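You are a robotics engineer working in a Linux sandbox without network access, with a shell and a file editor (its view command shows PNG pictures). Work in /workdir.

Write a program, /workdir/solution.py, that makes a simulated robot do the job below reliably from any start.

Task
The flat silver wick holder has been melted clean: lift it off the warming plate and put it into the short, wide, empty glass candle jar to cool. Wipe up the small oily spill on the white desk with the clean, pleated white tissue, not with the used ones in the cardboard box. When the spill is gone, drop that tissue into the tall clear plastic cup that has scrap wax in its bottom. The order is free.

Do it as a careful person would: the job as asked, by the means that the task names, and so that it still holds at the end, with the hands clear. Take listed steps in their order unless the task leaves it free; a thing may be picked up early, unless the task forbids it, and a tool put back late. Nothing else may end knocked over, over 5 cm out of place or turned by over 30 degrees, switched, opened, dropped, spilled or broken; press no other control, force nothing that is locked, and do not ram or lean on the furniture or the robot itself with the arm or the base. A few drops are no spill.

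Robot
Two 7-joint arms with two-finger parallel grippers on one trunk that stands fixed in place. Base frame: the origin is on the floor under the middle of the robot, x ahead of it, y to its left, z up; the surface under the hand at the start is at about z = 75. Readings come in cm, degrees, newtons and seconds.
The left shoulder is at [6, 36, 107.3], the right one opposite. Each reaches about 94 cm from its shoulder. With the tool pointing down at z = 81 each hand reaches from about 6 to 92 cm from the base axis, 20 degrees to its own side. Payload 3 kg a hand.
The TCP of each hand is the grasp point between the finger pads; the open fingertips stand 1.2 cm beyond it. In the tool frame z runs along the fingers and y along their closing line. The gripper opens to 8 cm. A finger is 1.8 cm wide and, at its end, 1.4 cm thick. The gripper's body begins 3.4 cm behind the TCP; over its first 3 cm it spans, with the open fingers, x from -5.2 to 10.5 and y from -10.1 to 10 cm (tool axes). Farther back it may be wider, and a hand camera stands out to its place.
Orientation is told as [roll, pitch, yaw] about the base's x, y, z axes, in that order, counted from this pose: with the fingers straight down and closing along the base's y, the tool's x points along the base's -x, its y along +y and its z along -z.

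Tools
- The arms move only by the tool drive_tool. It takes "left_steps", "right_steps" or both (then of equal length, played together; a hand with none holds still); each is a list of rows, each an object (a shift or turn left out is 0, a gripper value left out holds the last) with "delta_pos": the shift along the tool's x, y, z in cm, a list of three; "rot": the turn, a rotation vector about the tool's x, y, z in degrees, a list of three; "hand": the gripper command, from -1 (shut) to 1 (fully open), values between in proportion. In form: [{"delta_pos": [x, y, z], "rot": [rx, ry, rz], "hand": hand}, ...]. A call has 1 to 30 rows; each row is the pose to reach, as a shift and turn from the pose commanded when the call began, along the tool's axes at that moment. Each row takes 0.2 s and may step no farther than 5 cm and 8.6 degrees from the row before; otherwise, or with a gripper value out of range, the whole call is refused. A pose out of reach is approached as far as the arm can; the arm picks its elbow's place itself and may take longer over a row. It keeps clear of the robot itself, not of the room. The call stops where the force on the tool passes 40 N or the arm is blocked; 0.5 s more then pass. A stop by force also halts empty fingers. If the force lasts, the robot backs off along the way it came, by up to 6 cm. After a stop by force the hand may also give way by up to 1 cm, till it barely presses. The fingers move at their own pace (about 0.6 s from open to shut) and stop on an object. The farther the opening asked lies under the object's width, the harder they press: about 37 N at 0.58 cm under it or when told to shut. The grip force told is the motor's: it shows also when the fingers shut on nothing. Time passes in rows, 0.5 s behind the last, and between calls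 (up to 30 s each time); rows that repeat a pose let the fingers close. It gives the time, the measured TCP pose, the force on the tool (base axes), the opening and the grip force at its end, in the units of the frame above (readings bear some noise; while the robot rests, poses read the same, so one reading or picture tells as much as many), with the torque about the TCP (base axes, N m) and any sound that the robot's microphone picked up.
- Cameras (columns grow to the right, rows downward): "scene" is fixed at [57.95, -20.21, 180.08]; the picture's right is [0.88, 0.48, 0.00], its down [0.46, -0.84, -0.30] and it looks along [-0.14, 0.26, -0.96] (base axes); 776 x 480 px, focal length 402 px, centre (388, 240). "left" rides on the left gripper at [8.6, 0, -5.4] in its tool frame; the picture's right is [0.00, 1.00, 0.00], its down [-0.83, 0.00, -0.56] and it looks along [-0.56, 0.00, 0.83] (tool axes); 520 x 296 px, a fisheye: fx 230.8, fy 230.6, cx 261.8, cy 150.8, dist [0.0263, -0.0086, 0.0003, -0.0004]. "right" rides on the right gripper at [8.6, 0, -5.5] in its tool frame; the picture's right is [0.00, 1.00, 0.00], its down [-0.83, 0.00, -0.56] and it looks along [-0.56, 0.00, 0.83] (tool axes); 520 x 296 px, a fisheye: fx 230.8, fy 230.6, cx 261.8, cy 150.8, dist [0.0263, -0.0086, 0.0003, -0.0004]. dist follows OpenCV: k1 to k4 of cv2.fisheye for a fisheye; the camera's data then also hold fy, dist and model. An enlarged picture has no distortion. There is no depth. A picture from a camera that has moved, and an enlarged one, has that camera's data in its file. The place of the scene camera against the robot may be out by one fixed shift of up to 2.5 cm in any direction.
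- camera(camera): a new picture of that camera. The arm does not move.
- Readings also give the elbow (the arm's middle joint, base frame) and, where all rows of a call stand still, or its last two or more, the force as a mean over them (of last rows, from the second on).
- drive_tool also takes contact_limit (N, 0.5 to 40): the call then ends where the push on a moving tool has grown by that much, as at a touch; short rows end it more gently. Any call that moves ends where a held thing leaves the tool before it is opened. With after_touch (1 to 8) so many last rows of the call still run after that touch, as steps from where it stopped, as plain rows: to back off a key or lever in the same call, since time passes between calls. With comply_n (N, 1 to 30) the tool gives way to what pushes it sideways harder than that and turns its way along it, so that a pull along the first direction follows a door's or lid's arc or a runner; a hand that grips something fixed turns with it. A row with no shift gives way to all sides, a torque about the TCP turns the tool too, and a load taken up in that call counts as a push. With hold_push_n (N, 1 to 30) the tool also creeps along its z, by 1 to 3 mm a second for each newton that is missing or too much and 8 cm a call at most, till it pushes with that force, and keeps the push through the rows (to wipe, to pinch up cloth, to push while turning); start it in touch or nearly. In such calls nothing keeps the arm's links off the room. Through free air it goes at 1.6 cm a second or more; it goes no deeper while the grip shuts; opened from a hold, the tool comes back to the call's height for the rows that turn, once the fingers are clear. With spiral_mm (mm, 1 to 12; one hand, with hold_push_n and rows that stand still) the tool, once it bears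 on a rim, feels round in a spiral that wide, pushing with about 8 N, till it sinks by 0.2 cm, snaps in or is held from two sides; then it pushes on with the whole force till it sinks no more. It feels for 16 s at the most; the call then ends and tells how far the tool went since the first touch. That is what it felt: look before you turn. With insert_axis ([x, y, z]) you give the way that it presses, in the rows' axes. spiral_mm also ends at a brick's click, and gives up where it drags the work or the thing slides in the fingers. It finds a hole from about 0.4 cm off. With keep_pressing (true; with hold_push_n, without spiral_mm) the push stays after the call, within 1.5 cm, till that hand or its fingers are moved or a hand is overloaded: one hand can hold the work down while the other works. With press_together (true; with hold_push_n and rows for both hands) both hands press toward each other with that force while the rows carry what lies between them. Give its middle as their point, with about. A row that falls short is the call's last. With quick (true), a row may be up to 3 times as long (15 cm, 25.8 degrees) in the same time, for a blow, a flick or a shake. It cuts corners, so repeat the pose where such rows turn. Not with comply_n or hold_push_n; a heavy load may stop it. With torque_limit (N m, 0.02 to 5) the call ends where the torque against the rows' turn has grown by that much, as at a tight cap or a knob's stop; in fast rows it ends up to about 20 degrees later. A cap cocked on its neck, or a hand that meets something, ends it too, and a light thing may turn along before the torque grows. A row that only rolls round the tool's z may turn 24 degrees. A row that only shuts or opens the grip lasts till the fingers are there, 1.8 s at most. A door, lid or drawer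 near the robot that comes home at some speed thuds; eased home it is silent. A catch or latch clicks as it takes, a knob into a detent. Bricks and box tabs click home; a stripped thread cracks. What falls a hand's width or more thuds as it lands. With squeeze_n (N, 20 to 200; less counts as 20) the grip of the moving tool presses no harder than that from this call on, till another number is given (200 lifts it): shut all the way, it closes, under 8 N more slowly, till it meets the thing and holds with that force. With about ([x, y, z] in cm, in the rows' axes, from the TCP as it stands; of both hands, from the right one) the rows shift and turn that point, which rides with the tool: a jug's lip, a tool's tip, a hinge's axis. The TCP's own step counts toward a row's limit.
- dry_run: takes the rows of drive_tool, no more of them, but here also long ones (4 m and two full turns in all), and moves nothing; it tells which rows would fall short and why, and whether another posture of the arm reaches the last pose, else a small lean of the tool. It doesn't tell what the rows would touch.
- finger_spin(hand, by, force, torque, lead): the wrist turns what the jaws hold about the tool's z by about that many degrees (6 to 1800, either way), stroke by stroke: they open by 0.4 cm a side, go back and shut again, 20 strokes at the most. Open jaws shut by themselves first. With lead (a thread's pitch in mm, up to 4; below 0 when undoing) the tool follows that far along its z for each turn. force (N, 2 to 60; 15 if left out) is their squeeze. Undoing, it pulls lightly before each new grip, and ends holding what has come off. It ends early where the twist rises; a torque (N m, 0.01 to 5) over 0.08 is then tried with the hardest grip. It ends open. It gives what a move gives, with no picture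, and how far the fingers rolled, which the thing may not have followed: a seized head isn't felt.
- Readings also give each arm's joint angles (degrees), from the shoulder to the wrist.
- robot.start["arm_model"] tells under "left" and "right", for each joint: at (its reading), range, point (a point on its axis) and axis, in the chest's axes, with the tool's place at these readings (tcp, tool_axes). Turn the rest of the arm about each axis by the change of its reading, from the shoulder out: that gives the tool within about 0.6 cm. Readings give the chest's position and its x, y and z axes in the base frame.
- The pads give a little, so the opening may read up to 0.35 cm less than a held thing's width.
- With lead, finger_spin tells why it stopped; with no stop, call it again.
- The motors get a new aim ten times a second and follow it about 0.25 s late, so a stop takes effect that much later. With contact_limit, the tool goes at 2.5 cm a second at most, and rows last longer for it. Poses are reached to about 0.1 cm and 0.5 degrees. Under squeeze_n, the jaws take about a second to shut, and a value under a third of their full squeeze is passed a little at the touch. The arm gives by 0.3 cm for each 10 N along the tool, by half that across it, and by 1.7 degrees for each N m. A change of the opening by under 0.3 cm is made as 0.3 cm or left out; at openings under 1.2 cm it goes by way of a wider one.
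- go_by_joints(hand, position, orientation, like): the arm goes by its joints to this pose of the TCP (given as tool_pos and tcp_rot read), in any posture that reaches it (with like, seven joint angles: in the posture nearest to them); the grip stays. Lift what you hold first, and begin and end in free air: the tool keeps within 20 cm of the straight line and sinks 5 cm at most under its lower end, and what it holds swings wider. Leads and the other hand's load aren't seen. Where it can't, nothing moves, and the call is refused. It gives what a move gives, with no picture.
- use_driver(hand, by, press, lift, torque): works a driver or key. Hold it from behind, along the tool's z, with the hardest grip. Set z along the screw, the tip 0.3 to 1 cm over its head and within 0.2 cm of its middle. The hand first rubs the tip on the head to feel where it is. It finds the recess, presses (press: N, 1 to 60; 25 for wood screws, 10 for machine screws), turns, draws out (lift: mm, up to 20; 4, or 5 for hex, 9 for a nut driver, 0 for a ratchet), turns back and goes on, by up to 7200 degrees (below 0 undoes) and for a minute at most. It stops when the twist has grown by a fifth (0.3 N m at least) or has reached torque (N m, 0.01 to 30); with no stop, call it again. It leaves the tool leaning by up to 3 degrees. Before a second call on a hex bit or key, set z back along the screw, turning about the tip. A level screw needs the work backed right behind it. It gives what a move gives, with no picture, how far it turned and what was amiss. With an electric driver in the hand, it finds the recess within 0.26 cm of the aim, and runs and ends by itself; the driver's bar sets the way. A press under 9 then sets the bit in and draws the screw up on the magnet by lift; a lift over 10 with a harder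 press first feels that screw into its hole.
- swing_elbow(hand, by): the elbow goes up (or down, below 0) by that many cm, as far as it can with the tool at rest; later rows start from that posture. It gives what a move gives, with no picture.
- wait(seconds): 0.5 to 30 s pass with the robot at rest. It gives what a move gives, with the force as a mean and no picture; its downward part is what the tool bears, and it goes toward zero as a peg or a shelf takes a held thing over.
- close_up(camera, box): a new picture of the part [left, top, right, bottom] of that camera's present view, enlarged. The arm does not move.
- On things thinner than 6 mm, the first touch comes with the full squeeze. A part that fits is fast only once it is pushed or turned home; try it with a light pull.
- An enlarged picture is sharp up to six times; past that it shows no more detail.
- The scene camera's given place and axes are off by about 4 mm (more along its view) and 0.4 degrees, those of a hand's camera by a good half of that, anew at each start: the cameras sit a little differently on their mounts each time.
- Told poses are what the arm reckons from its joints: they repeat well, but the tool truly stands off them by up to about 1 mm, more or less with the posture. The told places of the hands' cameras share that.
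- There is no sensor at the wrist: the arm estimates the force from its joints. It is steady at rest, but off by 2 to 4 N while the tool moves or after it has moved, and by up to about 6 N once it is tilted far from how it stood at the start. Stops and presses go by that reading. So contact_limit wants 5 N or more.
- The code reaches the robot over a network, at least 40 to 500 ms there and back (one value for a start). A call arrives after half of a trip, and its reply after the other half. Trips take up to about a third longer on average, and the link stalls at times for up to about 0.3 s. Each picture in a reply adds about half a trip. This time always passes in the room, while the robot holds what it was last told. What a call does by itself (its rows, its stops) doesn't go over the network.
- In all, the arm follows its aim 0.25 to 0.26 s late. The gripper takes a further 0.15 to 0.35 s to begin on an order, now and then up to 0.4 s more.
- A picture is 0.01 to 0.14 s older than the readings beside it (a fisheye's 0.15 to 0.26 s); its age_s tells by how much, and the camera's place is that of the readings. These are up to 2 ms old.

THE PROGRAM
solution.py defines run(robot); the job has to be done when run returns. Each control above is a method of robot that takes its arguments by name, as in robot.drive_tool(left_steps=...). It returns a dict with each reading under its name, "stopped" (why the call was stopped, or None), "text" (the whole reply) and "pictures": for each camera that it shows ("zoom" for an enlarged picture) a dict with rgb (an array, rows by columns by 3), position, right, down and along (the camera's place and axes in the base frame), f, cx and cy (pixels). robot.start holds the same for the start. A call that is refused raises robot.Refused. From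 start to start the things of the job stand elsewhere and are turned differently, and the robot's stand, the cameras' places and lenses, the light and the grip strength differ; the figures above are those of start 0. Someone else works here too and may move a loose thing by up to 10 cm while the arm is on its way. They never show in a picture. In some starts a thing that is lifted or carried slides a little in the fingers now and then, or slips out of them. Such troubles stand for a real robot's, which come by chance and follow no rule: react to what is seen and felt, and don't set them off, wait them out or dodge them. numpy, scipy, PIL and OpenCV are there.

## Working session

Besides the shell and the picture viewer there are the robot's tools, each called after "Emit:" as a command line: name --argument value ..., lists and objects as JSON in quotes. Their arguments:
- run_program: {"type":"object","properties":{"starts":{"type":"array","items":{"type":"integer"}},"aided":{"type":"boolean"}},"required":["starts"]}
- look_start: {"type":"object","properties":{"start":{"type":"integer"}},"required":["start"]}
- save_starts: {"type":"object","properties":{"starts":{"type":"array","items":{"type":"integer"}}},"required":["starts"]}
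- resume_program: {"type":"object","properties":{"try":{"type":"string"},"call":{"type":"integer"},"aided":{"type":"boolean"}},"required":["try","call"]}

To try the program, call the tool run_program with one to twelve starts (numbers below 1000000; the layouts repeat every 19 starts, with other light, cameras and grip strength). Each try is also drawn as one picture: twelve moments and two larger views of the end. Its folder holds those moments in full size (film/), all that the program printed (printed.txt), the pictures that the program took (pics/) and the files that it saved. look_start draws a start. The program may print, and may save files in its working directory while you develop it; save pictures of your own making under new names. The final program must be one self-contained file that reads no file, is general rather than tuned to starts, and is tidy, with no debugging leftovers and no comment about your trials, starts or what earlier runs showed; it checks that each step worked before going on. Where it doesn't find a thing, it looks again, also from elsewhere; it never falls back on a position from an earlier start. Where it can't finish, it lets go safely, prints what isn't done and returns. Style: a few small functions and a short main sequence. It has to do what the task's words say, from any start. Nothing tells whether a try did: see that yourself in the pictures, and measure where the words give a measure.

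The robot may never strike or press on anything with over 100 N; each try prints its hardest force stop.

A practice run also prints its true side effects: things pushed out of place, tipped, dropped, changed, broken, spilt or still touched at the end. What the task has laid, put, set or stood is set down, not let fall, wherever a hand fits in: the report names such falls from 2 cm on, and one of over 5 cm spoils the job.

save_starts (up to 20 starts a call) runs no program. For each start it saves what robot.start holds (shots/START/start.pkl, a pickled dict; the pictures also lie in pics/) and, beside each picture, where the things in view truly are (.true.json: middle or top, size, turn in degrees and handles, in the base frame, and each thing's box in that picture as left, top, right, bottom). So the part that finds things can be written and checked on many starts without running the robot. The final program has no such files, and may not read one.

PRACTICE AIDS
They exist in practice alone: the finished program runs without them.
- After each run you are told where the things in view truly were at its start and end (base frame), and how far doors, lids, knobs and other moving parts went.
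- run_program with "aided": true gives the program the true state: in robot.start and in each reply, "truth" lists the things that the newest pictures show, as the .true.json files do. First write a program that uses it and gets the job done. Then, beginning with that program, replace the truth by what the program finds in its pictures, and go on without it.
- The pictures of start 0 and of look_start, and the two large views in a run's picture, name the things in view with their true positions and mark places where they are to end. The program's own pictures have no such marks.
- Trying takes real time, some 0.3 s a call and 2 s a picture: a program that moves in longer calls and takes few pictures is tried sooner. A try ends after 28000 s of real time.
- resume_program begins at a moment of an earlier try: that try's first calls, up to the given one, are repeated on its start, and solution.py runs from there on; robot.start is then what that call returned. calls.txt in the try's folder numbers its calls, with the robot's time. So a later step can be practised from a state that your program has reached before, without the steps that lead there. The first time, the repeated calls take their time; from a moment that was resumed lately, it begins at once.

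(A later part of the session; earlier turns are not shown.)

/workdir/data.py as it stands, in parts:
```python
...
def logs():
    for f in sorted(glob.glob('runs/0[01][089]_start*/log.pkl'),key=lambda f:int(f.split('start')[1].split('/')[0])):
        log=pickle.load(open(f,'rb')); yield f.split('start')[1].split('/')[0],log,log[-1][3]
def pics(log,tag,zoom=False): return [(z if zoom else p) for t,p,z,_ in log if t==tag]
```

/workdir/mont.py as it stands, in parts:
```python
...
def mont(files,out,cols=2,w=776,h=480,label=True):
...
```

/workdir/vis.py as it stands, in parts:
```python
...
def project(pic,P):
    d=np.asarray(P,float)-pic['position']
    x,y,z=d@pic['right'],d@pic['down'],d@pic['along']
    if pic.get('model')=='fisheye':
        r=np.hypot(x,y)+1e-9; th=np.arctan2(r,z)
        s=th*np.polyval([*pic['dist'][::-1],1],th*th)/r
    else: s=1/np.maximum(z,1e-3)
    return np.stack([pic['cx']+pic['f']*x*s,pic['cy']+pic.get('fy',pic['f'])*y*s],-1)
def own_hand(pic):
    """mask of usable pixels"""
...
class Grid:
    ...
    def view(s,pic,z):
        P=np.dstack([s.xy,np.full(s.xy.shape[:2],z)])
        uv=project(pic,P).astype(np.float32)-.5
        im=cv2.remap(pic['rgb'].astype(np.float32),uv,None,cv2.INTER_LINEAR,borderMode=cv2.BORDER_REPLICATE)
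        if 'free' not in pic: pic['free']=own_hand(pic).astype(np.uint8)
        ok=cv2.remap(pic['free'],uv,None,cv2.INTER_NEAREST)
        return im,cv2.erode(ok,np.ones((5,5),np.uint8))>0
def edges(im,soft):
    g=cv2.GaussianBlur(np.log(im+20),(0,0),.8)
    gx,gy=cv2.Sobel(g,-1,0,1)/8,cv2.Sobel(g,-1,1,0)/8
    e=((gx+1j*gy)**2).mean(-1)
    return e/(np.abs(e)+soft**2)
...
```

```bash
cd /workdir && cat data.py t3.py t4.py t5.py mont.py m2.py kin.py; ls runs; for f in e3.py e4.py e5.py e6.py; do echo "#### $f"; cat $f; done
```

```text
import pickle,glob,numpy as np
def logs():
    for f in sorted(glob.glob('runs/0[01][089]_start*/log.pkl'),key=lambda f:int(f.split('start')[1].split('/')[0])):
        log=pickle.load(open(f,'rb')); yield f.split('start')[1].split('/')[0],log,log[-1][3]
def pics(log,tag,zoom=False): return [(z if zoom else p) for t,p,z,_ in log if t==tag]
from vis import *; from data import *
import time,sys
L=list(logs())
def ev(name,g,ps,parts,T,angles=(0,),soft=.01,rad=3):
    c,a,s,S=match(g,ps,parts,angles,soft,True); t=np.array(T['centre'][:2]); far=np.linalg.norm(g.xy-t,axis=-1)>rad
    da=(a-T.get('yaw',35)+90)%180-90 if len(angles)>1 else 0
    return f'{name} e{np.linalg.norm(c-t):.1f} a{da:+.0f} {s:.2f}/{S[far].max():.2f}'
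for n,log,T in L:
    t0=time.time(); S=pics(log,'survey'); g=Grid((60,5),(38,48),.25); o=[n]
    o.append(ev('jar',g,S,JAR,T['empty candle jar']))
    o.append(ev('cup',g,S,CUP,T['plastic cup']))
    o.append(ev('plate',Grid((60,5),(38,48),.4),S,PLATE,T['warming plate'],np.arange(0,180,3),rad=6))
    o.append(ev('tis',Grid((60,5),(38,48),.3),S,TISSUE,T['tissue'],np.arange(0,180,6),.005,rad=6))
    o.append(ev('hold',Grid(T['warming plate']['centre'][:2],14,.15),S,HOLDER(86.2),T['waxy wick holder'],np.arange(0,180,4)))
    print(' | '.join(o),f'{time.time()-t0:.1f}')
from vis import *; from data import *; from mont import mont
L=list(logs()); ims=[]
def tints(grid,pics,z):
    out=[]
    for p in pics:
        im,ok=grid.view(p,z); l=np.log(im+5); full=np.log(p['rgb'][p['free']>0]+5.)
        br=full.mean(1); sat=full[:,0]-full[:,2]
        sel=(br>np.percentile(br,50))&(np.abs(sat)<.18)
        l=l-np.median(full[sel],0); l[~ok]=np.nan; out.append(l)
    return np.array(out)
import warnings; warnings.simplefilter('ignore')
for n,log,T in [L[i] for i in (2,6,11,4)]:
    S=pics(log,'survey'); g=Grid((60,5),(38,48),.25)
    t=tints(g,S,75.3); m=np.nanmedian(t,0)
    ims.append(np.clip(np.exp(np.nan_to_num(m[...,::-1]))*200,0,255).astype(np.uint8))
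    yb=(t[...,0]+t[...,1])/2-t[...,2]; rg=t[...,0]-t[...,2]
    ims.append(np.clip(np.nan_to_num(np.nanmedian(rg,0))*1000+100,0,255).astype(np.uint8))
    F=field(g,S,75.5,.008); ims.append((np.abs(F)*255).astype(np.uint8))
    ims.append(np.clip(np.nan_to_num(np.nanmin(yb,0))*600+50,0,255).astype(np.uint8))
mont(ims,'viz/m.png',4,385,305)
from vis import *; from data import *
import vis
L=list(logs())
def flank(sh,d,w=1.):
    n=np.sqrt(sh[1]); return np.hstack([sh,[sh[0]+d*n,-w*sh[1]/2],[sh[0]-d*n,-w*sh[1]/2]])*[[1],[3]]
H=holder_shape(); mid=np.abs(H[0].real)<3.2
STEPS=np.hstack([polyline([s*(x-.1)-1j*w,s*x,s*(x-.1)+1j*w]) for s in (1,-1) for x,w in ((3.2,1.),(3.7,1.15),(4.2,1.3),(4.7,1.3))])
V={'base':lambda z:[(z+.6,H,3),(z+.8,KEYS,1)],
   'arch':lambda z:[(z+.8,H[:,mid],3),(z+.25,H[:,~mid],3),(z+.8,KEYS,2)],
   'archfl':lambda z:[(z+.8,flank(H[:,mid],.4,.5),3),(z+.25,flank(H[:,~mid],.4,.5),3),(z+.8,KEYS,2)],
   'archst':lambda z:[(z+.8,H[:,mid],3),(z+.25,H[:,~mid],3),(z+.8,KEYS,2),(z+.5,STEPS,1)],
}
for name,f in V.items():
  for soft in (.006,.015):
    R=[]
    for n,log,T in L:
        t=T['waxy wick holder']; c=np.array(t['centre'][:2])
        for p in pics(log,'holder'):
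            g=Grid(c,11,.1); xy,a,s,S=match(g,[p],f(86.2),np.arange(0,180,4),soft,True)
            far=np.linalg.norm(g.xy-c,axis=-1)>2
            R.append((np.linalg.norm(xy-c),abs((a-t['yaw']+90)%180-90),s*1.5,S[far].max()*1.5))
    R=np.array(R); print(name,soft,'err',R[:,0].max().round(2),np.median(R[:,0]).round(2),'ang',R[:,1].max(),'score',np.percentile(R[:,2],[0,50]).round(2),'other',np.percentile(R[:,3],[50,100]).round(2),'ratio',(R[:,2]/R[:,3]).min().round(2))
import sys,cv2,numpy as np
def mont(files,out,cols=2,w=776,h=480,label=True):
    ims=[]
    for f in files:
        im=cv2.imread(f) if isinstance(f,str) else f
        s=min(w/im.shape[1],h/im.shape[0]); im=cv2.resize(im,None,fx=s,fy=s,interpolation=cv2.INTER_AREA if s<1 else cv2.INTER_CUBIC)
        c=np.zeros((h,w,3),np.uint8); c[:im.shape[0],:im.shape[1]]=im[:h,:w] if im.ndim==3 else im[:h,:w,None]
        if isinstance(f,str) and label: cv2.putText(c,'/'.join(f.split('/')[-3:]).replace('/pics','').replace('.png',''),(4,14),0,.45,(0,0,255),1)
        ims.append(c)
    while len(ims)%cols: ims.append(np.zeros_like(ims[0]))
    cv2.imwrite(out,np.vstack([np.hstack(ims[i:i+cols]) for i in range(0,len(ims),cols)]))
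if __name__=='__main__':
    cols=int(sys.argv[1]); w=int(sys.argv[2])
    mont(sys.argv[3:],'viz/m.png',cols,w,int(w*480/776))
import sys,glob
from mont import mont
cols=int(sys.argv[1]); w=int(sys.argv[2])
mont(sys.argv[3:],'viz/m.png',cols,w,w)
import numpy as np,pickle
from scipy.spatial.transform import Rotation as Rot
from scipy.optimize import least_squares
R0=np.diag([-1.,1,-1])
S=pickle.load(open('shots/0/start.pkl','rb'))
def fk(m,q):
    R=np.eye(3); t=np.zeros(3); pts=[]
    for a,p,d in zip(np.array(m['axis']),np.array(m['point']),np.array(q)-m['at']):
        pts.append(R@p+t)
        Q=Rot.from_rotvec(a/np.linalg.norm(a)*d,degrees=True).as_matrix()
        t=t+R@(p-Q@p); R=R@Q
    c=np.array([0,0,107.3])
    return R@m['tcp']+t+c,R@np.array(m['tool_axes']).T,np.array(pts)+c
def ik(m,p,R,q0):
    lo,hi=np.array(m['range']).T; mid=(lo+hi)/2; half=(hi-lo)/2
    def f(q):
        P,Q,_=fk(m,q)
        return np.r_[P-p,Rot.from_matrix(Q.T@R).as_rotvec(degrees=True)*.5,.5*((q-mid)/half)**5,(q[2])*.002]
    r=least_squares(f,np.clip(q0,lo+1,hi-1),bounds=(lo,hi),max_nfev=60)
    return r.x,np.linalg.norm(r.fun[:6]),np.minimum(r.x-lo,hi-r.x)
def ori(yaw,pitch): return Rot.from_euler('xyz',[0,pitch,yaw],degrees=True).as_matrix()@R0
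if __name__=='__main__':
    m=S['arm_model']['left']
    for p,pitch in [([71,15,88],35),([56,35,88],35),([50,5,77],35),([31,24,84],-35),([38,-5,84],-35),([41,40,84],-35),([50,0,84],-35)]:
        o=''
        for yaw in range(-270,121,30):
            q0=np.array(m['at']); q0[6]+=yaw
            q,e,mg=ik(m,np.array(p),ori(yaw,pitch),q0)
            o+=f' {yaw}:'+('X' if e>.3 else f'{mg.min():.0f}/j{mg.argmin()+1}')
        print(p,pitch,o)
002_start0
003_start1
004_start0
005_start18
006_start18
007_start15
008_start19
008_start21
009_start20
009_start22
009_start23
009_start24
009_start25
009_start26
009_start27
009_start28
009_start29
010_start30
010_start31
010_start32
010_start33
010_start34
010_start35
010_start36
010_start37
#### e3.py
def run(robot):
    b=Bot(robot); L=Arm(b,'left'); Rr=Arm(b,'right')
    Rr.go([35,-55,120])
    L.go([45,25,115]); b.cam('left'); b.cam('scene')
    T=dict(b.truth); h=T['waxy wick holder']; hc=np.array(h['centre']); jc=np.array(T['empty candle jar']['centre'])
    yaw=(h['yaw']+230)%180-230; A=35
    u=np.array([-np.cos(np.radians(yaw)),-np.sin(np.radians(yaw)),0])
    R=ori(yaw,A)
    corner=np.r_[hc[:2],86.2]-2.8*u
    tcp=corner-R@np.array([-0.9,0,1.2])
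    print(robot.dry_run(left_steps=b.rows('left',tcp+[0,0,10],ori(yaw/2,A),n=2)))
    L.go(tcp+[0,0,12],yaw,A,width=5); b.cam('left')
    L.go(tcp+[0,0,1.2]); b.cam('left')
    L.go(tcp+[0,0,-1.],step=.1,contact_limit=6)
    L.go(np.r_[tcp[:2],L.pos()[2]+.1])
    b.grip('left',0,squeeze_n=30); b.cam('left')
    L.go(L.pos()+[0,0,4],step=1); b.cam('left'); print(b.truth['waxy wick holder'])
    p,R=b.pose('left'); print('holder in hand',R.T@(np.array(b.truth['waxy wick holder']['centre'])-p))
    far=R.T@(hc+5.25*u+[0,0,-.35]+[0,0,4]-p); print('far',far)
    L.go(L.pos()+[0,0,10])
    py=-100; R=ori(py,-35); uh=np.array([-np.cos(np.radians(py)),-np.sin(np.radians(py)),0])
    low=np.r_[jc[:2],76.]+2.0*uh
    tcp=low-R@far
    L.go(np.r_[tcp[:2],100],py,-35,step=2,ang=5); b.cam('left'); print(b.truth['waxy wick holder']); b.cam('scene')
    L.go(tcp+[0,0,10]); b.cam('left')
    L.go(tcp+[0,0,1.5],step=.5,contact_limit=6); b.cam('left')
    L.go(tcp+[0,0,-1],step=.1,contact_limit=6); b.cam('left'); print(b.truth['waxy wick holder'])
    b.grip('left',3.4); b.cam('left'); print(b.truth['waxy wick holder'])
    L.go(L.pos()+[0,0,6]+uh*1.0,step=1); L.go(jc+[0,0,18]-4*uh,py,20); b.cam('left'); print(b.truth['waxy wick holder'])
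#### e4.py
def run(robot):
    b=Bot(robot); L=Arm(b,'left'); A=Arm(b,'right')
    A.go([35,-45,120]); 
    L.go([42,15,105],-80,-20); L.go([42,14,90])
    sc=b.cam('scene'); T=dict(b.truth); tc=np.array(T['tissue']['centre']); cc=np.array(T['plastic cup']['centre'])
    z=zoom_at(b,'scene',sc,tc+[-15,-3,0],9)
    A.go([tc[0]-12,tc[1],100],0,30); pic=b.cam('right'); z=zoom_at(b,'right',pic,tc+[-15,-3,0],8)
    im=z['rgb'].astype(float); m=(im[...,1]-im[...,2])>25; v,u=np.nonzero(m); 
    d=z['along']+z['right']*(u.mean()-z['cx'])/z['f']+z['down']*(v.mean()-z['cy'])/z['f']; sp=z['position']+d*(75-z['position'][2])/d[2]; print('spill',sp,m.sum())
    A.go([tc[0],tc[1],90],35,0,width=5)
    A.go([tc[0],tc[1],77.5]); watch(b,tc)
    A.go([tc[0],tc[1],75.5],step=.1,contact_limit=6); watch(b,tc); tz(b)
    A.go(A.pos()+[0,0,.05])
    b.grip('right',0); watch(b,tc); tz(b); b.cam('right')
    A.go(A.pos()+[0,0,8],step=1); watch(b,A.pos()); tz(b); b.cam('right')
    A.go([sp[0],sp[1],84])
    A.go([sp[0],sp[1],78]); watch(b,sp)
    A.go([sp[0],sp[1],75.5],step=.1,contact_limit=6); watch(b,sp); tz(b)
    A.go(A.pos()+[0,0,8],step=1);A.go(A.pos()+[8,0,0],step=1); watch(b,sp); tz(b)
    A.go([sp[0],sp[1],84])
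    A.go([sp[0],sp[1],78]); 
    A.go([sp[0],sp[1],75.5],step=.1,contact_limit=6)
    rows=[dict(delta_pos=[x,0,0]) for x in [1,2,3,2,1,0,-1,-2,-3,-2,-1,0]]
    rep=b.note(robot.drive_tool(right_steps=rows,hold_push_n=5)); print(rep['text'][:900]); watch(b,sp)
    A.go(A.pos()+[0,0,8],step=1);A.go(A.pos()+[8,0,0],step=1); watch(b,sp); tz(b); b.cam('right')
    A.go(np.r_[A.pos()[:2],100],0); A.go([cc[0],cc[1],100]); b.cam('right'); watch(b,cc+[0,0,8],12)
    A.go([cc[0],cc[1],87.5],step=.5,contact_limit=6); b.cam('right'); watch(b,cc+[0,0,8],12); tz(b)
    b.grip('right',3); watch(b,cc+[0,0,4],12); tz(b)
    A.go([cc[0],cc[1],100]); watch(b,cc+[0,0,4],12); tz(b)
#### e5.py
def run(robot):
    b=Bot(robot); L=Arm(b,'left'); A=Arm(b,'right')
    L.go([40,45,120]); A.go([35,-45,120]);  
    sc=b.cam('scene'); A.go([55,-12,110]); b.cam('right'); T=dict(b.truth); tc=np.array(T['tissue']['centre']); cc=np.array(T['plastic cup']['centre'])
    A.go([tc[0]-12,tc[1],100],0,30); pic=b.cam('right'); z=zoom_at(b,'right',pic,tc+[-17,-4.5,0],8)
    im=z['rgb'].astype(float); g=im[...,1]-im[...,2]; m=g>np.median(g)+20; v,u=np.nonzero(m); 
    d=z['along']+z['right']*(u.mean()-z['cx'])/z['f']+z['down']*(v.mean()-z['cy'])/z['f']; sp=z['position']+d*(75-z['position'][2])/d[2]; print('spill',sp,m.sum())
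    A.go([tc[0],tc[1],90],35,0,width=6)
    A.go([tc[0],tc[1],77.5])
    A.go([tc[0],tc[1],75.5],step=.1,contact_limit=6)
    b.grip('right',0); tz(b)
    A.go(A.pos()+[0,0,8],step=1); b.cam('right'); tz(b)
    ex=ori(35,0)[:,0]; ey=ori(35,0)[:,1]
    s=sp-7*ex
    A.go([s[0],s[1],84])
    A.go([s[0],s[1],77.5])
    A.go([s[0],s[1],75.5],step=.1,contact_limit=6)
    W=[(7,0),(11,0),(11,1.3),(3,1.3),(3,-1.3),(11,-1.3),(11,-2.5),(3,-2.5),(3,2.5),(11,2.5)]
    pts=[np.zeros(2)]
    for w in W:
        a=pts[-1]; n=int(np.ceil(np.linalg.norm(w-a)/1.0)); pts+=[a+(w-a)*k/n for k in range(1,n+1)]
    for i in range(1,len(pts),30):
        rows=[dict(delta_pos=[*(p-pts[i-1]),0]) for p in pts[i:i+30]]
        rep=b.note(robot.drive_tool(right_steps=rows,hold_push_n=5)); print(rep['time'],rep['right_tool_pos'],rep['right_wrist_force'],rep['right_grip_width'],rep['right_grasp_force'],rep['stopped']); b.cam('right'); tz(b)
    A.go(A.pos()+[0,0,8],step=1);A.go([sp[0]+8,sp[1],92],0,30); watch(b,sp,8,'right'); tz(b)
    A.go(np.r_[A.pos()[:2],100],0,0); A.go([cc[0],cc[1],100]); b.cam('right');tz(b)
    A.go([cc[0],cc[1],87.7],step=.5,contact_limit=6); b.cam('right'); tz(b)
    A.go([cc[0],cc[1],88.8],step=.5); b.cam('right'); tz(b)
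    b.grip('right',1.8); b.cam('right'); tz(b)
    A.go([cc[0],cc[1],100]); A.go([cc[0]-4,cc[1],100],0,30);  watch(b,cc,8,'right'); tz(b)
#### e6.py
import json
def look(A,P,dist,lean,yaw,half,log,tag):
    P=np.array(P,float); R=ori(yaw,30-lean); a=ori(yaw,-lean)[:,2]
    C=P-a*dist; p=C-R@np.array([8.6,0,-5.4])
    A.go(p,yaw,30-lean,step=4.5,ang=8); A.b.note(A.b.r.wait(seconds=.5))
    pic=A.b.cam(A.h); z=zoom_at(A.b,A.h,pic,P,half); log.append((tag,pic,z,dict(A.b.truth)))
def run(robot):
    b=Bot(robot); L=Arm(b,'left'); A=Arm(b,'right'); log=[]
    for x,pitch in ((38,20),(56,20),(72,10)):
        L.go([x,22,110],0,pitch,step=4.5); A.go([x,-20,110],0,pitch,step=4.5); b.note(robot.wait(seconds=.5))
        for h in ('left','right'): log.append(('survey',b.cam(h),None,dict(b.truth)))
    T=b.truth; A.go([45,-40,115],0,0,step=4.5)
    for lean,yaw in ((5,0),(20,-60)): look(L,T['waxy wick holder']['centre'],20,lean,yaw,8,log,'holder')
    L.go(np.r_[L.pos()[:2],105],0,0)
    for lean,yaw in ((0,0),(20,-90)): look(L,np.array(T['empty candle jar']['centre'])+[0,0,4.4],24,lean,yaw,8,log,'jar')
    L.go([45,42,115],0,0,step=4.5)
    tc=np.array(T['tissue']['centre'])
    for lean,yaw in ((5,0),(20,50)): look(A,T['tissue']['centre'],30,lean,yaw,10,log,'tissue')
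    look(A,tc+[-17,-4.5,0],28,0,0,8,log,'spill')
    A.go(np.r_[A.pos()[:2],108])
    for lean,yaw in ((25,20),): look(A,np.array(T['plastic cup']['centre'])+[0,0,7.5],24,lean,yaw,8,log,'cup')
    pickle.dump(log,open('log.pkl','wb'))
```

View /workdir/start0/pics/000_scene.png

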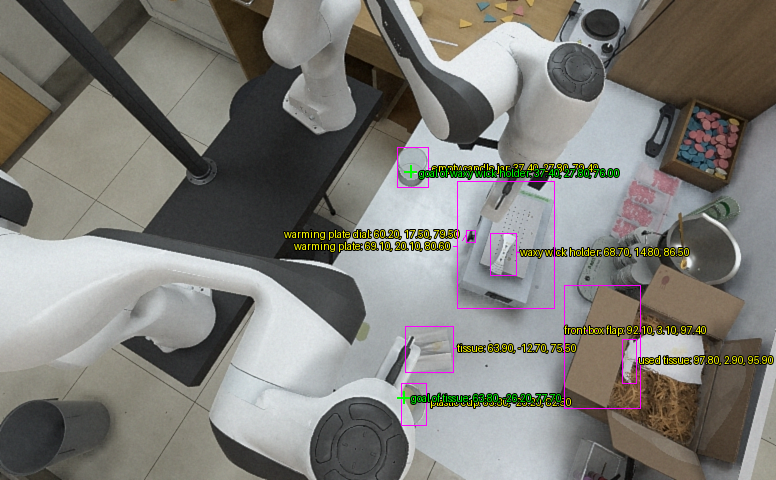

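```bash
cd /workdir && cat > t6.py <<'E'
from vis import *; from data import *; from mont import mont
L=list(logs()); ims=[]
for i in (0,7):
    n,log,T=L[i]
    ims+=[p['rgb'][...,::-1].copy() for p in pics(log,'survey')]
mont(ims,'viz/m.png',3,520,296)
import json
for k,v in L[0][2].items(): print(json.dumps(v,default=str)[:420])
E
python3 t6.py; ls runs/007_start15 runs/007_start15/*/ | head -60; cat runs/007_start15/calls.txt | head -30
```

```text
{"name": "waxy wick holder", "centre": [68.7, 14.8, 86.5], "size": [10.5, 2.9, 0.8], "yaw": -87.0, "tilt": 1, "foot_top_z": [86.0, 87.0]}
{"name": "empty candle jar", "centre": [37.4, 27.8, 79.4], "size": [8.0, 7.8, 8.8], "yaw": 67.0, "tilt": 0, "foot_top_z": [75.0, 83.8]}
{"name": "tissue", "centre": [63.9, -12.7, 75.5], "corners": [[71.1, -13.8, 75.4], [65.1, -5.5, 75.0], [56.7, -11.7, 75.0], [62.5, -19.8, 75.2]], "top_z": 76.4, "own_corners": [[56.7, -11.7, 75.0], [62.5, -19.8, 75.2], [71.1, -13.8, 75.4], [65.1, -5.5, 75.0]], "lies_open": 0.85}
{"name": "plastic cup", "centre": [63.8, -26.2, 82.5], "size": [8.3, 8.1, 15.0], "yaw": -7.0, "tilt": 0, "foot_top_z": [75.0, 90.0]}
{"name": "front box flap", "centre": [92.1, 3.1, 97.4], "handles": [[88.7, 3.0, 97.3]], "moves": "turns", "axis": [0.04, -1.0, 0.0], "pivot": [96.4, 3.3, 97.4], "now": 181.1, "shut_open": [0.0, 200.0]}
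{"name": "warming plate dial", "centre": [60.2, 17.5, 79.5], "handles": [[59.9, 17.5, 79.5]], "moves": "turns", "axis": [0.99, 0.14, 0.0], "pivot": [61.2, 17.7, 79.5], "now": 0.0, "shut_open": [0.0, 210.0]}
{"name": "warming plate", "centre": [69.1, 20.1, 80.6], "size": [29.2, 16.2, 11.2], "yaw": -82.0, "tilt": 0, "foot_top_z": [75.0, 86.2]}
{"name": "warming plate switch", "centre": [71.8, 5.5, 80.6], "moves": "turns", "axis": [-0.99, -0.14, 0.0], "pivot": [71.7, 5.7, 80.6], "now": -0.0, "shut_open": [0.0, 24.0]}
{"name": "heat gun", "centre": [65.0, 50.2, 77.4], "size": [22.6, 6.6, 5.8], "yaw": -103.0, "tilt": 4, "foot_top_z": [73.6, 81.1]}
{"name": "heat gun switch", "centre": [65.8, 54.0, 80.3], "moves": "turns", "axis": [0.98, -0.22, 0.0], "pivot": [65.8, 54.0, 80.1], "now": -0.0, "shut_open": [0.0, 24.0]}
{"name": "left box flap", "centre": [104.4, 19.0, 98.8], "handles": [[104.2, 22.2, 100.1]], "moves": "turns", "axis": [-1.0, -0.04, 0.0], "pivot": [104.5, 14.8, 97.1], "now": 158.1, "shut_open": [0.0, 200.0]}
{"name": "used tissue", "centre": [97.8, 2.9, 95.9], "corners": [[101.2, -0.5, 94.3], [97.9, 7.4, 95.4], [96.8, 6.2, 95.9], [97.7, 0.5, 96.3]], "top_z": 98.5, "own_corners": [[95.9, 3.3, 98.5], [96.5, 1.3, 97.9], [101.2, -0.5, 94.3], [97.9, 7.4, 95.4]], "lies_open": 0.9}
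{"name": "pressed bale of shredded paper", "centre": [100.7, 8.8, 90.4], "size": [10.0, 7.4, 9.2], "yaw": -88.0, "tilt": 0, "foot_top_z": [85.8, 95.0]}
{"name": "tare key", "centre": [91.8, 22.9, 76.8], "handles": [[91.8, 22.9, 76.9]], "moves": "slides", "axis": [0.0, 0.0, -1.0], "now": -0.0, "shut_open": [0.0, 0.2]}
{"name": "flower plaque", "centre": [102.5, 30.9, 85.9], "size": [16.2, 15.6, 0.5], "yaw": -89.0, "tilt": 0, "foot_top_z": [85.6, 86.2]}
{"name": "right box flap", "centre": [105.5, -10.9, 100.2], "handles": [[105.6, -13.4, 102.7]], "moves": "turns", "axis": [1.0, 0.04, 0.0], "pivot": [105.4, -7.7, 97.1], "now": 136.1, "shut_open": [0.0, 200.0]}
{"name": "soft wad of shredded paper", "centre": [101.3, -2.1, 89.8], "corners": [[104.3, -6.0, 90.8], [104.1, 2.0, 90.7], [98.2, 1.8, 89.2], [98.5, -6.2, 89.1]], "top_z": 94.3}
{"name": "gold spoon", "centre": [102.3, 34.3, 92.6], "size": [16.3, 1.9, 0.5], "yaw": -27.0, "tilt": 44, "foot_top_z": [86.7, 98.4]}
{"name": "melting pot", "centre": [103.2, 32.3, 91.5], "size": [15.6, 18.8, 9.8], "yaw": -74.0, "tilt": 0, "foot_top_z": [86.6, 96.4]}
{"name": "dye bottle cap", "centre": [106.4, -21.1, 81.1], "size": [1.7, 1.7, 2.0], "yaw": -54.0, "tilt": 0, "foot_top_z": [80.1, 82.1]}
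{"name": "cardboard box", "centre": [105.0, 3.6, 86.0], "size": [22.8, 17.4, 22.0], "yaw": -88.0, "tilt": 0, "foot_top_z": [75.0, 97.0]}
runs/007_start15:
calls.txt
film
film.png
pics
printed.txt
solution.py

runs/007_start15/film/:
00_0s.png
01_6s.png
02_12s.png
03_18s.png
04_27s.png
05_33s.png
06_50s.png
07_55s.png
08_62s.png
09_68s.png
10_79s.png
11_80s.png

runs/007_start15/pics/:
000_left.json
000_left.png
000_right.json
000_right.png
000_scene.json
000_scene.png
004_scene.json
004_scene.png
006_right.json
006_right.png
009_right.json
009_right.png
010_zoom.json
010_zoom.png
018_right.json
018_right.png
025_right.json
025_right.png
028_right.json
028_right.png
032_right.json
032_right.png
033_zoom.json
033_zoom.png
037_right.json
037_right.png
041_right.json
041_right.png
043_right.json
043_right.png
046_right.json
046_right.png
049_right.json
049_right.png
050_zoom.json
050_zoom.png
1 2.7 s drive_tool
2 5.5 s drive_tool
3 5.9 s camera
4 9.7 s drive_tool
5 10.1 s camera
6 12.2 s drive_tool
7 12.6 s camera
8 13.1 s close_up
9 15.7 s drive_tool
10 17.5 s drive_tool
11 21.2 s drive_tool
12 27.0 s drive_tool
13 29.4 s drive_tool
14 29.8 s camera
15 31.6 s drive_tool
16 33.0 s drive_tool
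17 36.9 s drive_tool
18 43.8 s drive_tool
19 44.1 s camera
20 50.1 s drive_tool
21 50.4 s camera
22 53.0 s drive_tool
23 55.4 s drive_tool
24 55.8 s camera
25 56.3 s close_up
26 58.3 s drive_tool
27 61.9 s drive_tool
28 62.3 s camera
29 68.4 s drive_tool
30 69.5 s drive_tool
```

View /workdir/viz/m.png

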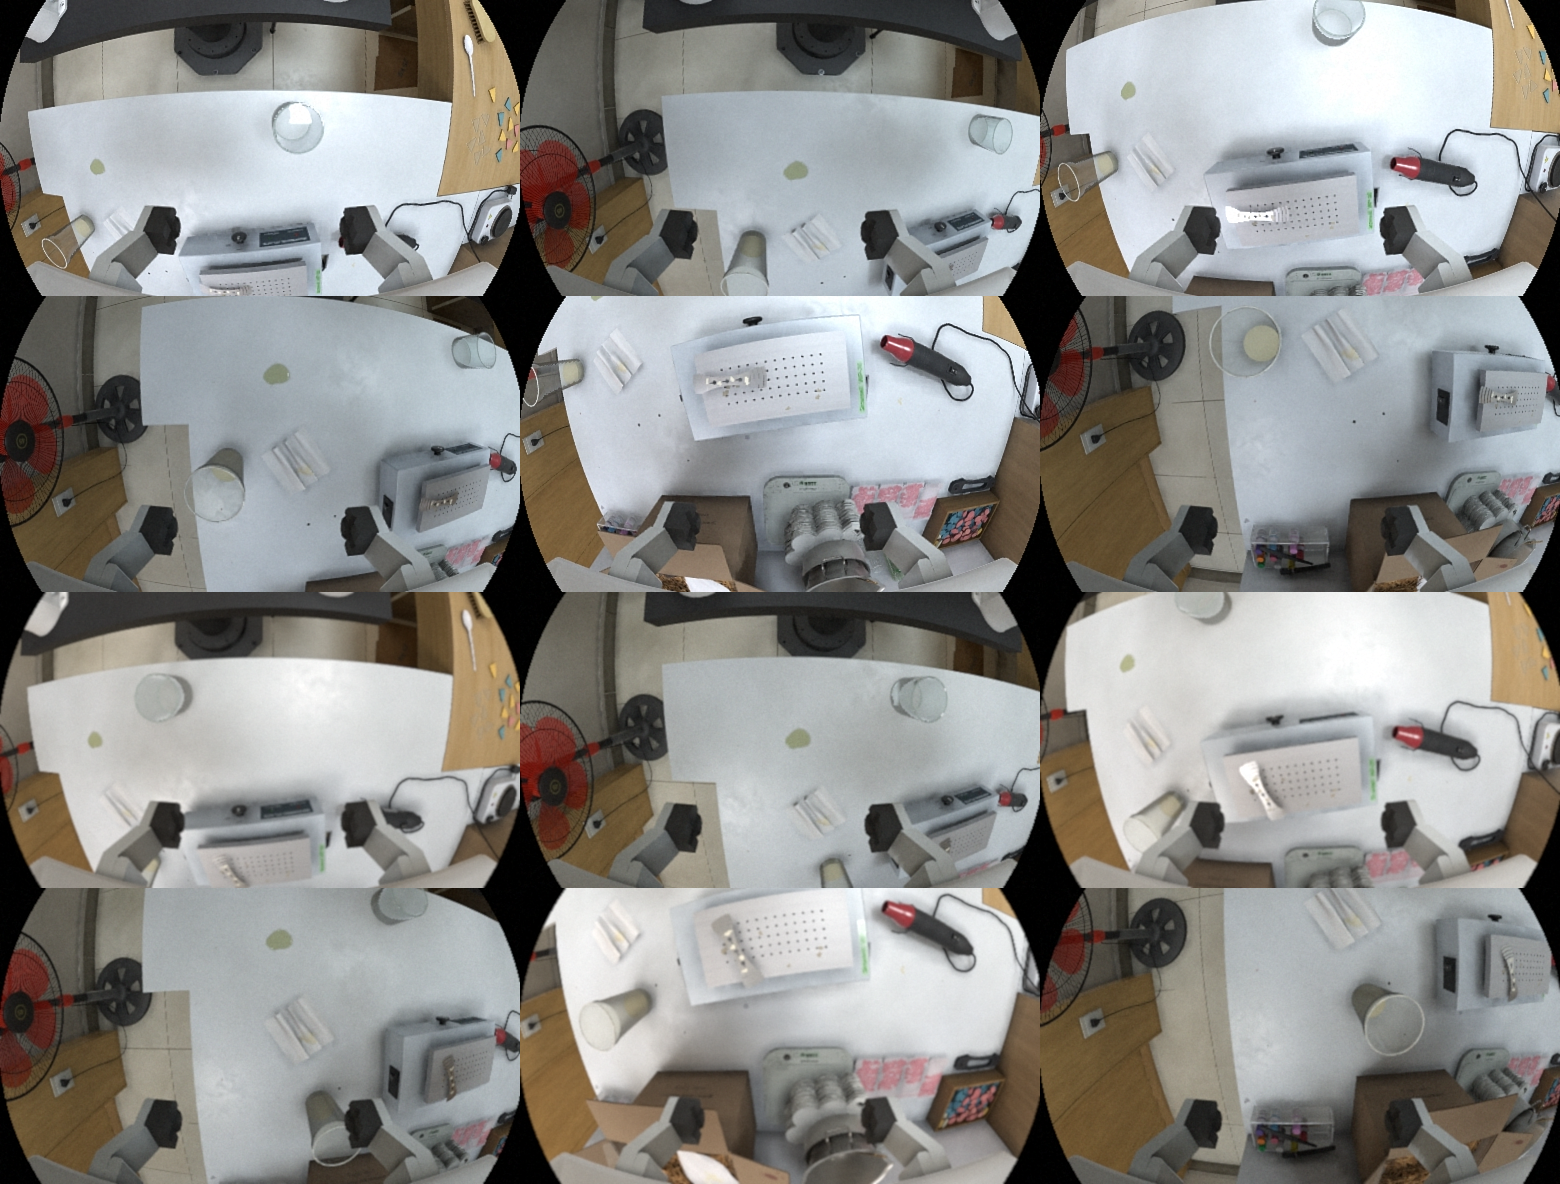

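```bash
cd /workdir && cat > t7.py <<'E'
from vis import *; from data import *; from mont import mont
import warnings; warnings.simplefilter('ignore')
L=list(logs()); ims=[]
def tone(pic):
    l=np.log(cv2.GaussianBlur(pic['rgb'].astype(np.float32),(0,0),1)+5)
    if 'free' not in pic: pic['free']=own_hand(pic).astype(np.uint8)
    f=l[pic['free']>0]; br=f.mean(1)
    return l-np.median(f[(br>np.median(br))&(np.abs(f[:,0]-f[:,2])<.2)],0)
def plain(pic):
    t=tone(pic); return (t.mean(-1)>-.55)&(np.ptp(t,axis=-1)<.12)
for n,log,T in [L[i] for i in (2,6,11,4,0,15)]:
    S=pics(log,'survey'); g=Grid((65,5),(45,55),1.)
    for p in S: p['plain']=plain(p).astype(np.uint8)
    def hull(z):
        P=np.dstack([g.xy,np.full(g.xy.shape[:2],z)]); n=0;k=0
        for p in S:
            uv=project(p,P).astype(np.float32)-.5
            ok=cv2.remap(p['free'],uv,None,cv2.INTER_NEAREST); n=n+ok; k=k+ok*cv2.remap(p['plain'],uv,None,cv2.INTER_NEAREST)
        return n,k
    n0,k0=hull(75); desk=(k0>=1)&(k0>=.5*n0)
    H=np.zeros(desk.shape)
    for z in range(79,100,3):
        nn,k=hull(z); H[(k==0)&(nn>=2)]=z-75
    im=cv2.applyColorMap((H*10).astype(np.uint8),cv2.COLORMAP_JET); im[(H==0)]=0; im[(H==0)&desk]=200
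    im=cv2.resize(im,None,fx=4,fy=4,interpolation=0)
    for k,t in T.items():
        if k in('plastic cup','empty candle jar','front box flap','heat gun','warming plate','tissue'):
            c=t['centre']; cv2.circle(im,(int((c[1]-g.y[0])*4),int((c[0]-g.x[0])*4)),6,(255,0,255),2)
    ims.append(im)
    if n in ('21',): ims2=[p['plain']*255 for p in S]
mont(ims+ims2,'viz/m.png',3,444,364)
E
python3 t7.py
```

```text
(no output)
```

View /workdir/viz/m.png

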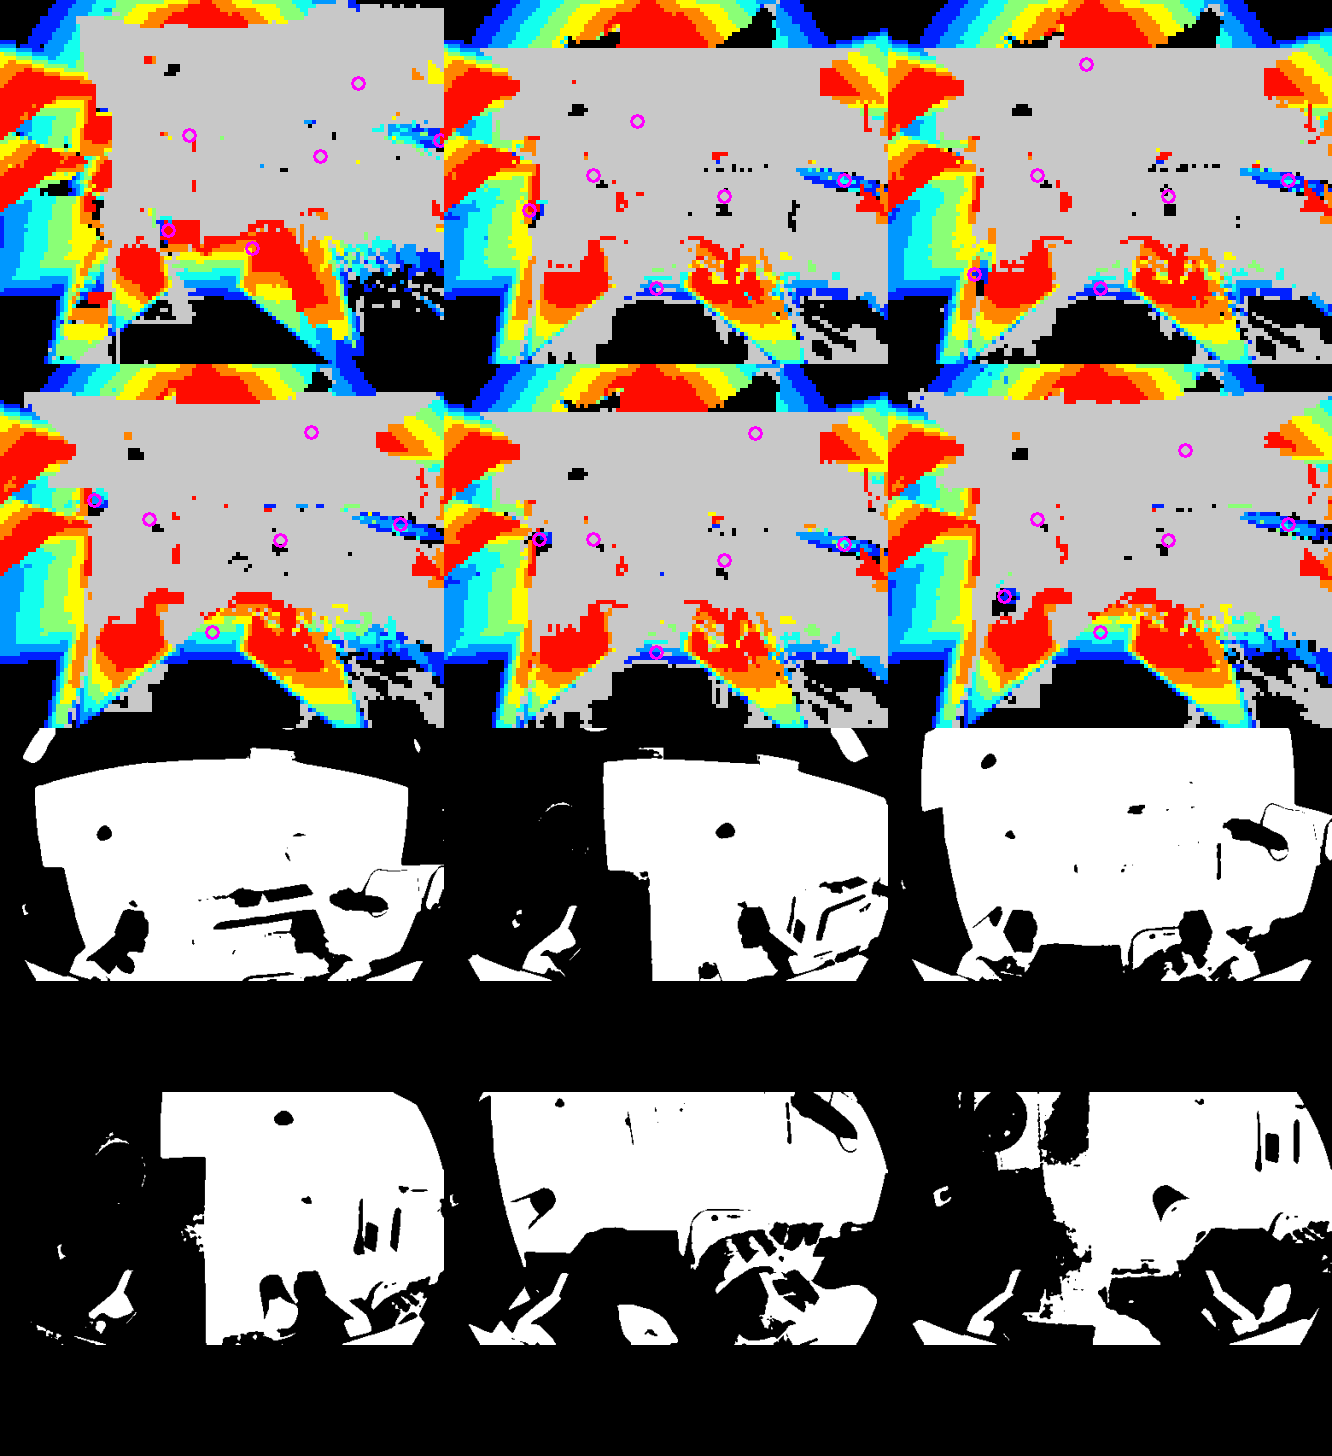

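```bash
cd /workdir && cat > t8.py <<'E'
from vis import *; from data import *; from mont import mont
import warnings; warnings.simplefilter('ignore')
L=list(logs()); ims=[]
for n,log,T in L[:12]:
    c=T['tissue']['centre'][:2]; g=Grid(c,14,.15)
    p=pics(log,'tissue')[0]
    im,ok=g.view(p,75.5); l=np.log(cv2.GaussianBlur(im,(0,0),1.5)+5); l-=np.median(l[ok],0)
    ims.append(np.clip(np.exp(l*2)*140,0,255).astype(np.uint8)[...,::-1])
    ims.append(np.clip((l[...,0]-l[...,2])*2500+80,0,255).astype(np.uint8))
    ims.append((np.abs(edges(im,.006))*255*ok).astype(np.uint8))
mont(ims,'viz/m.png',9,180,180)
E
python3 t8.py
```

```text
(no output)
```

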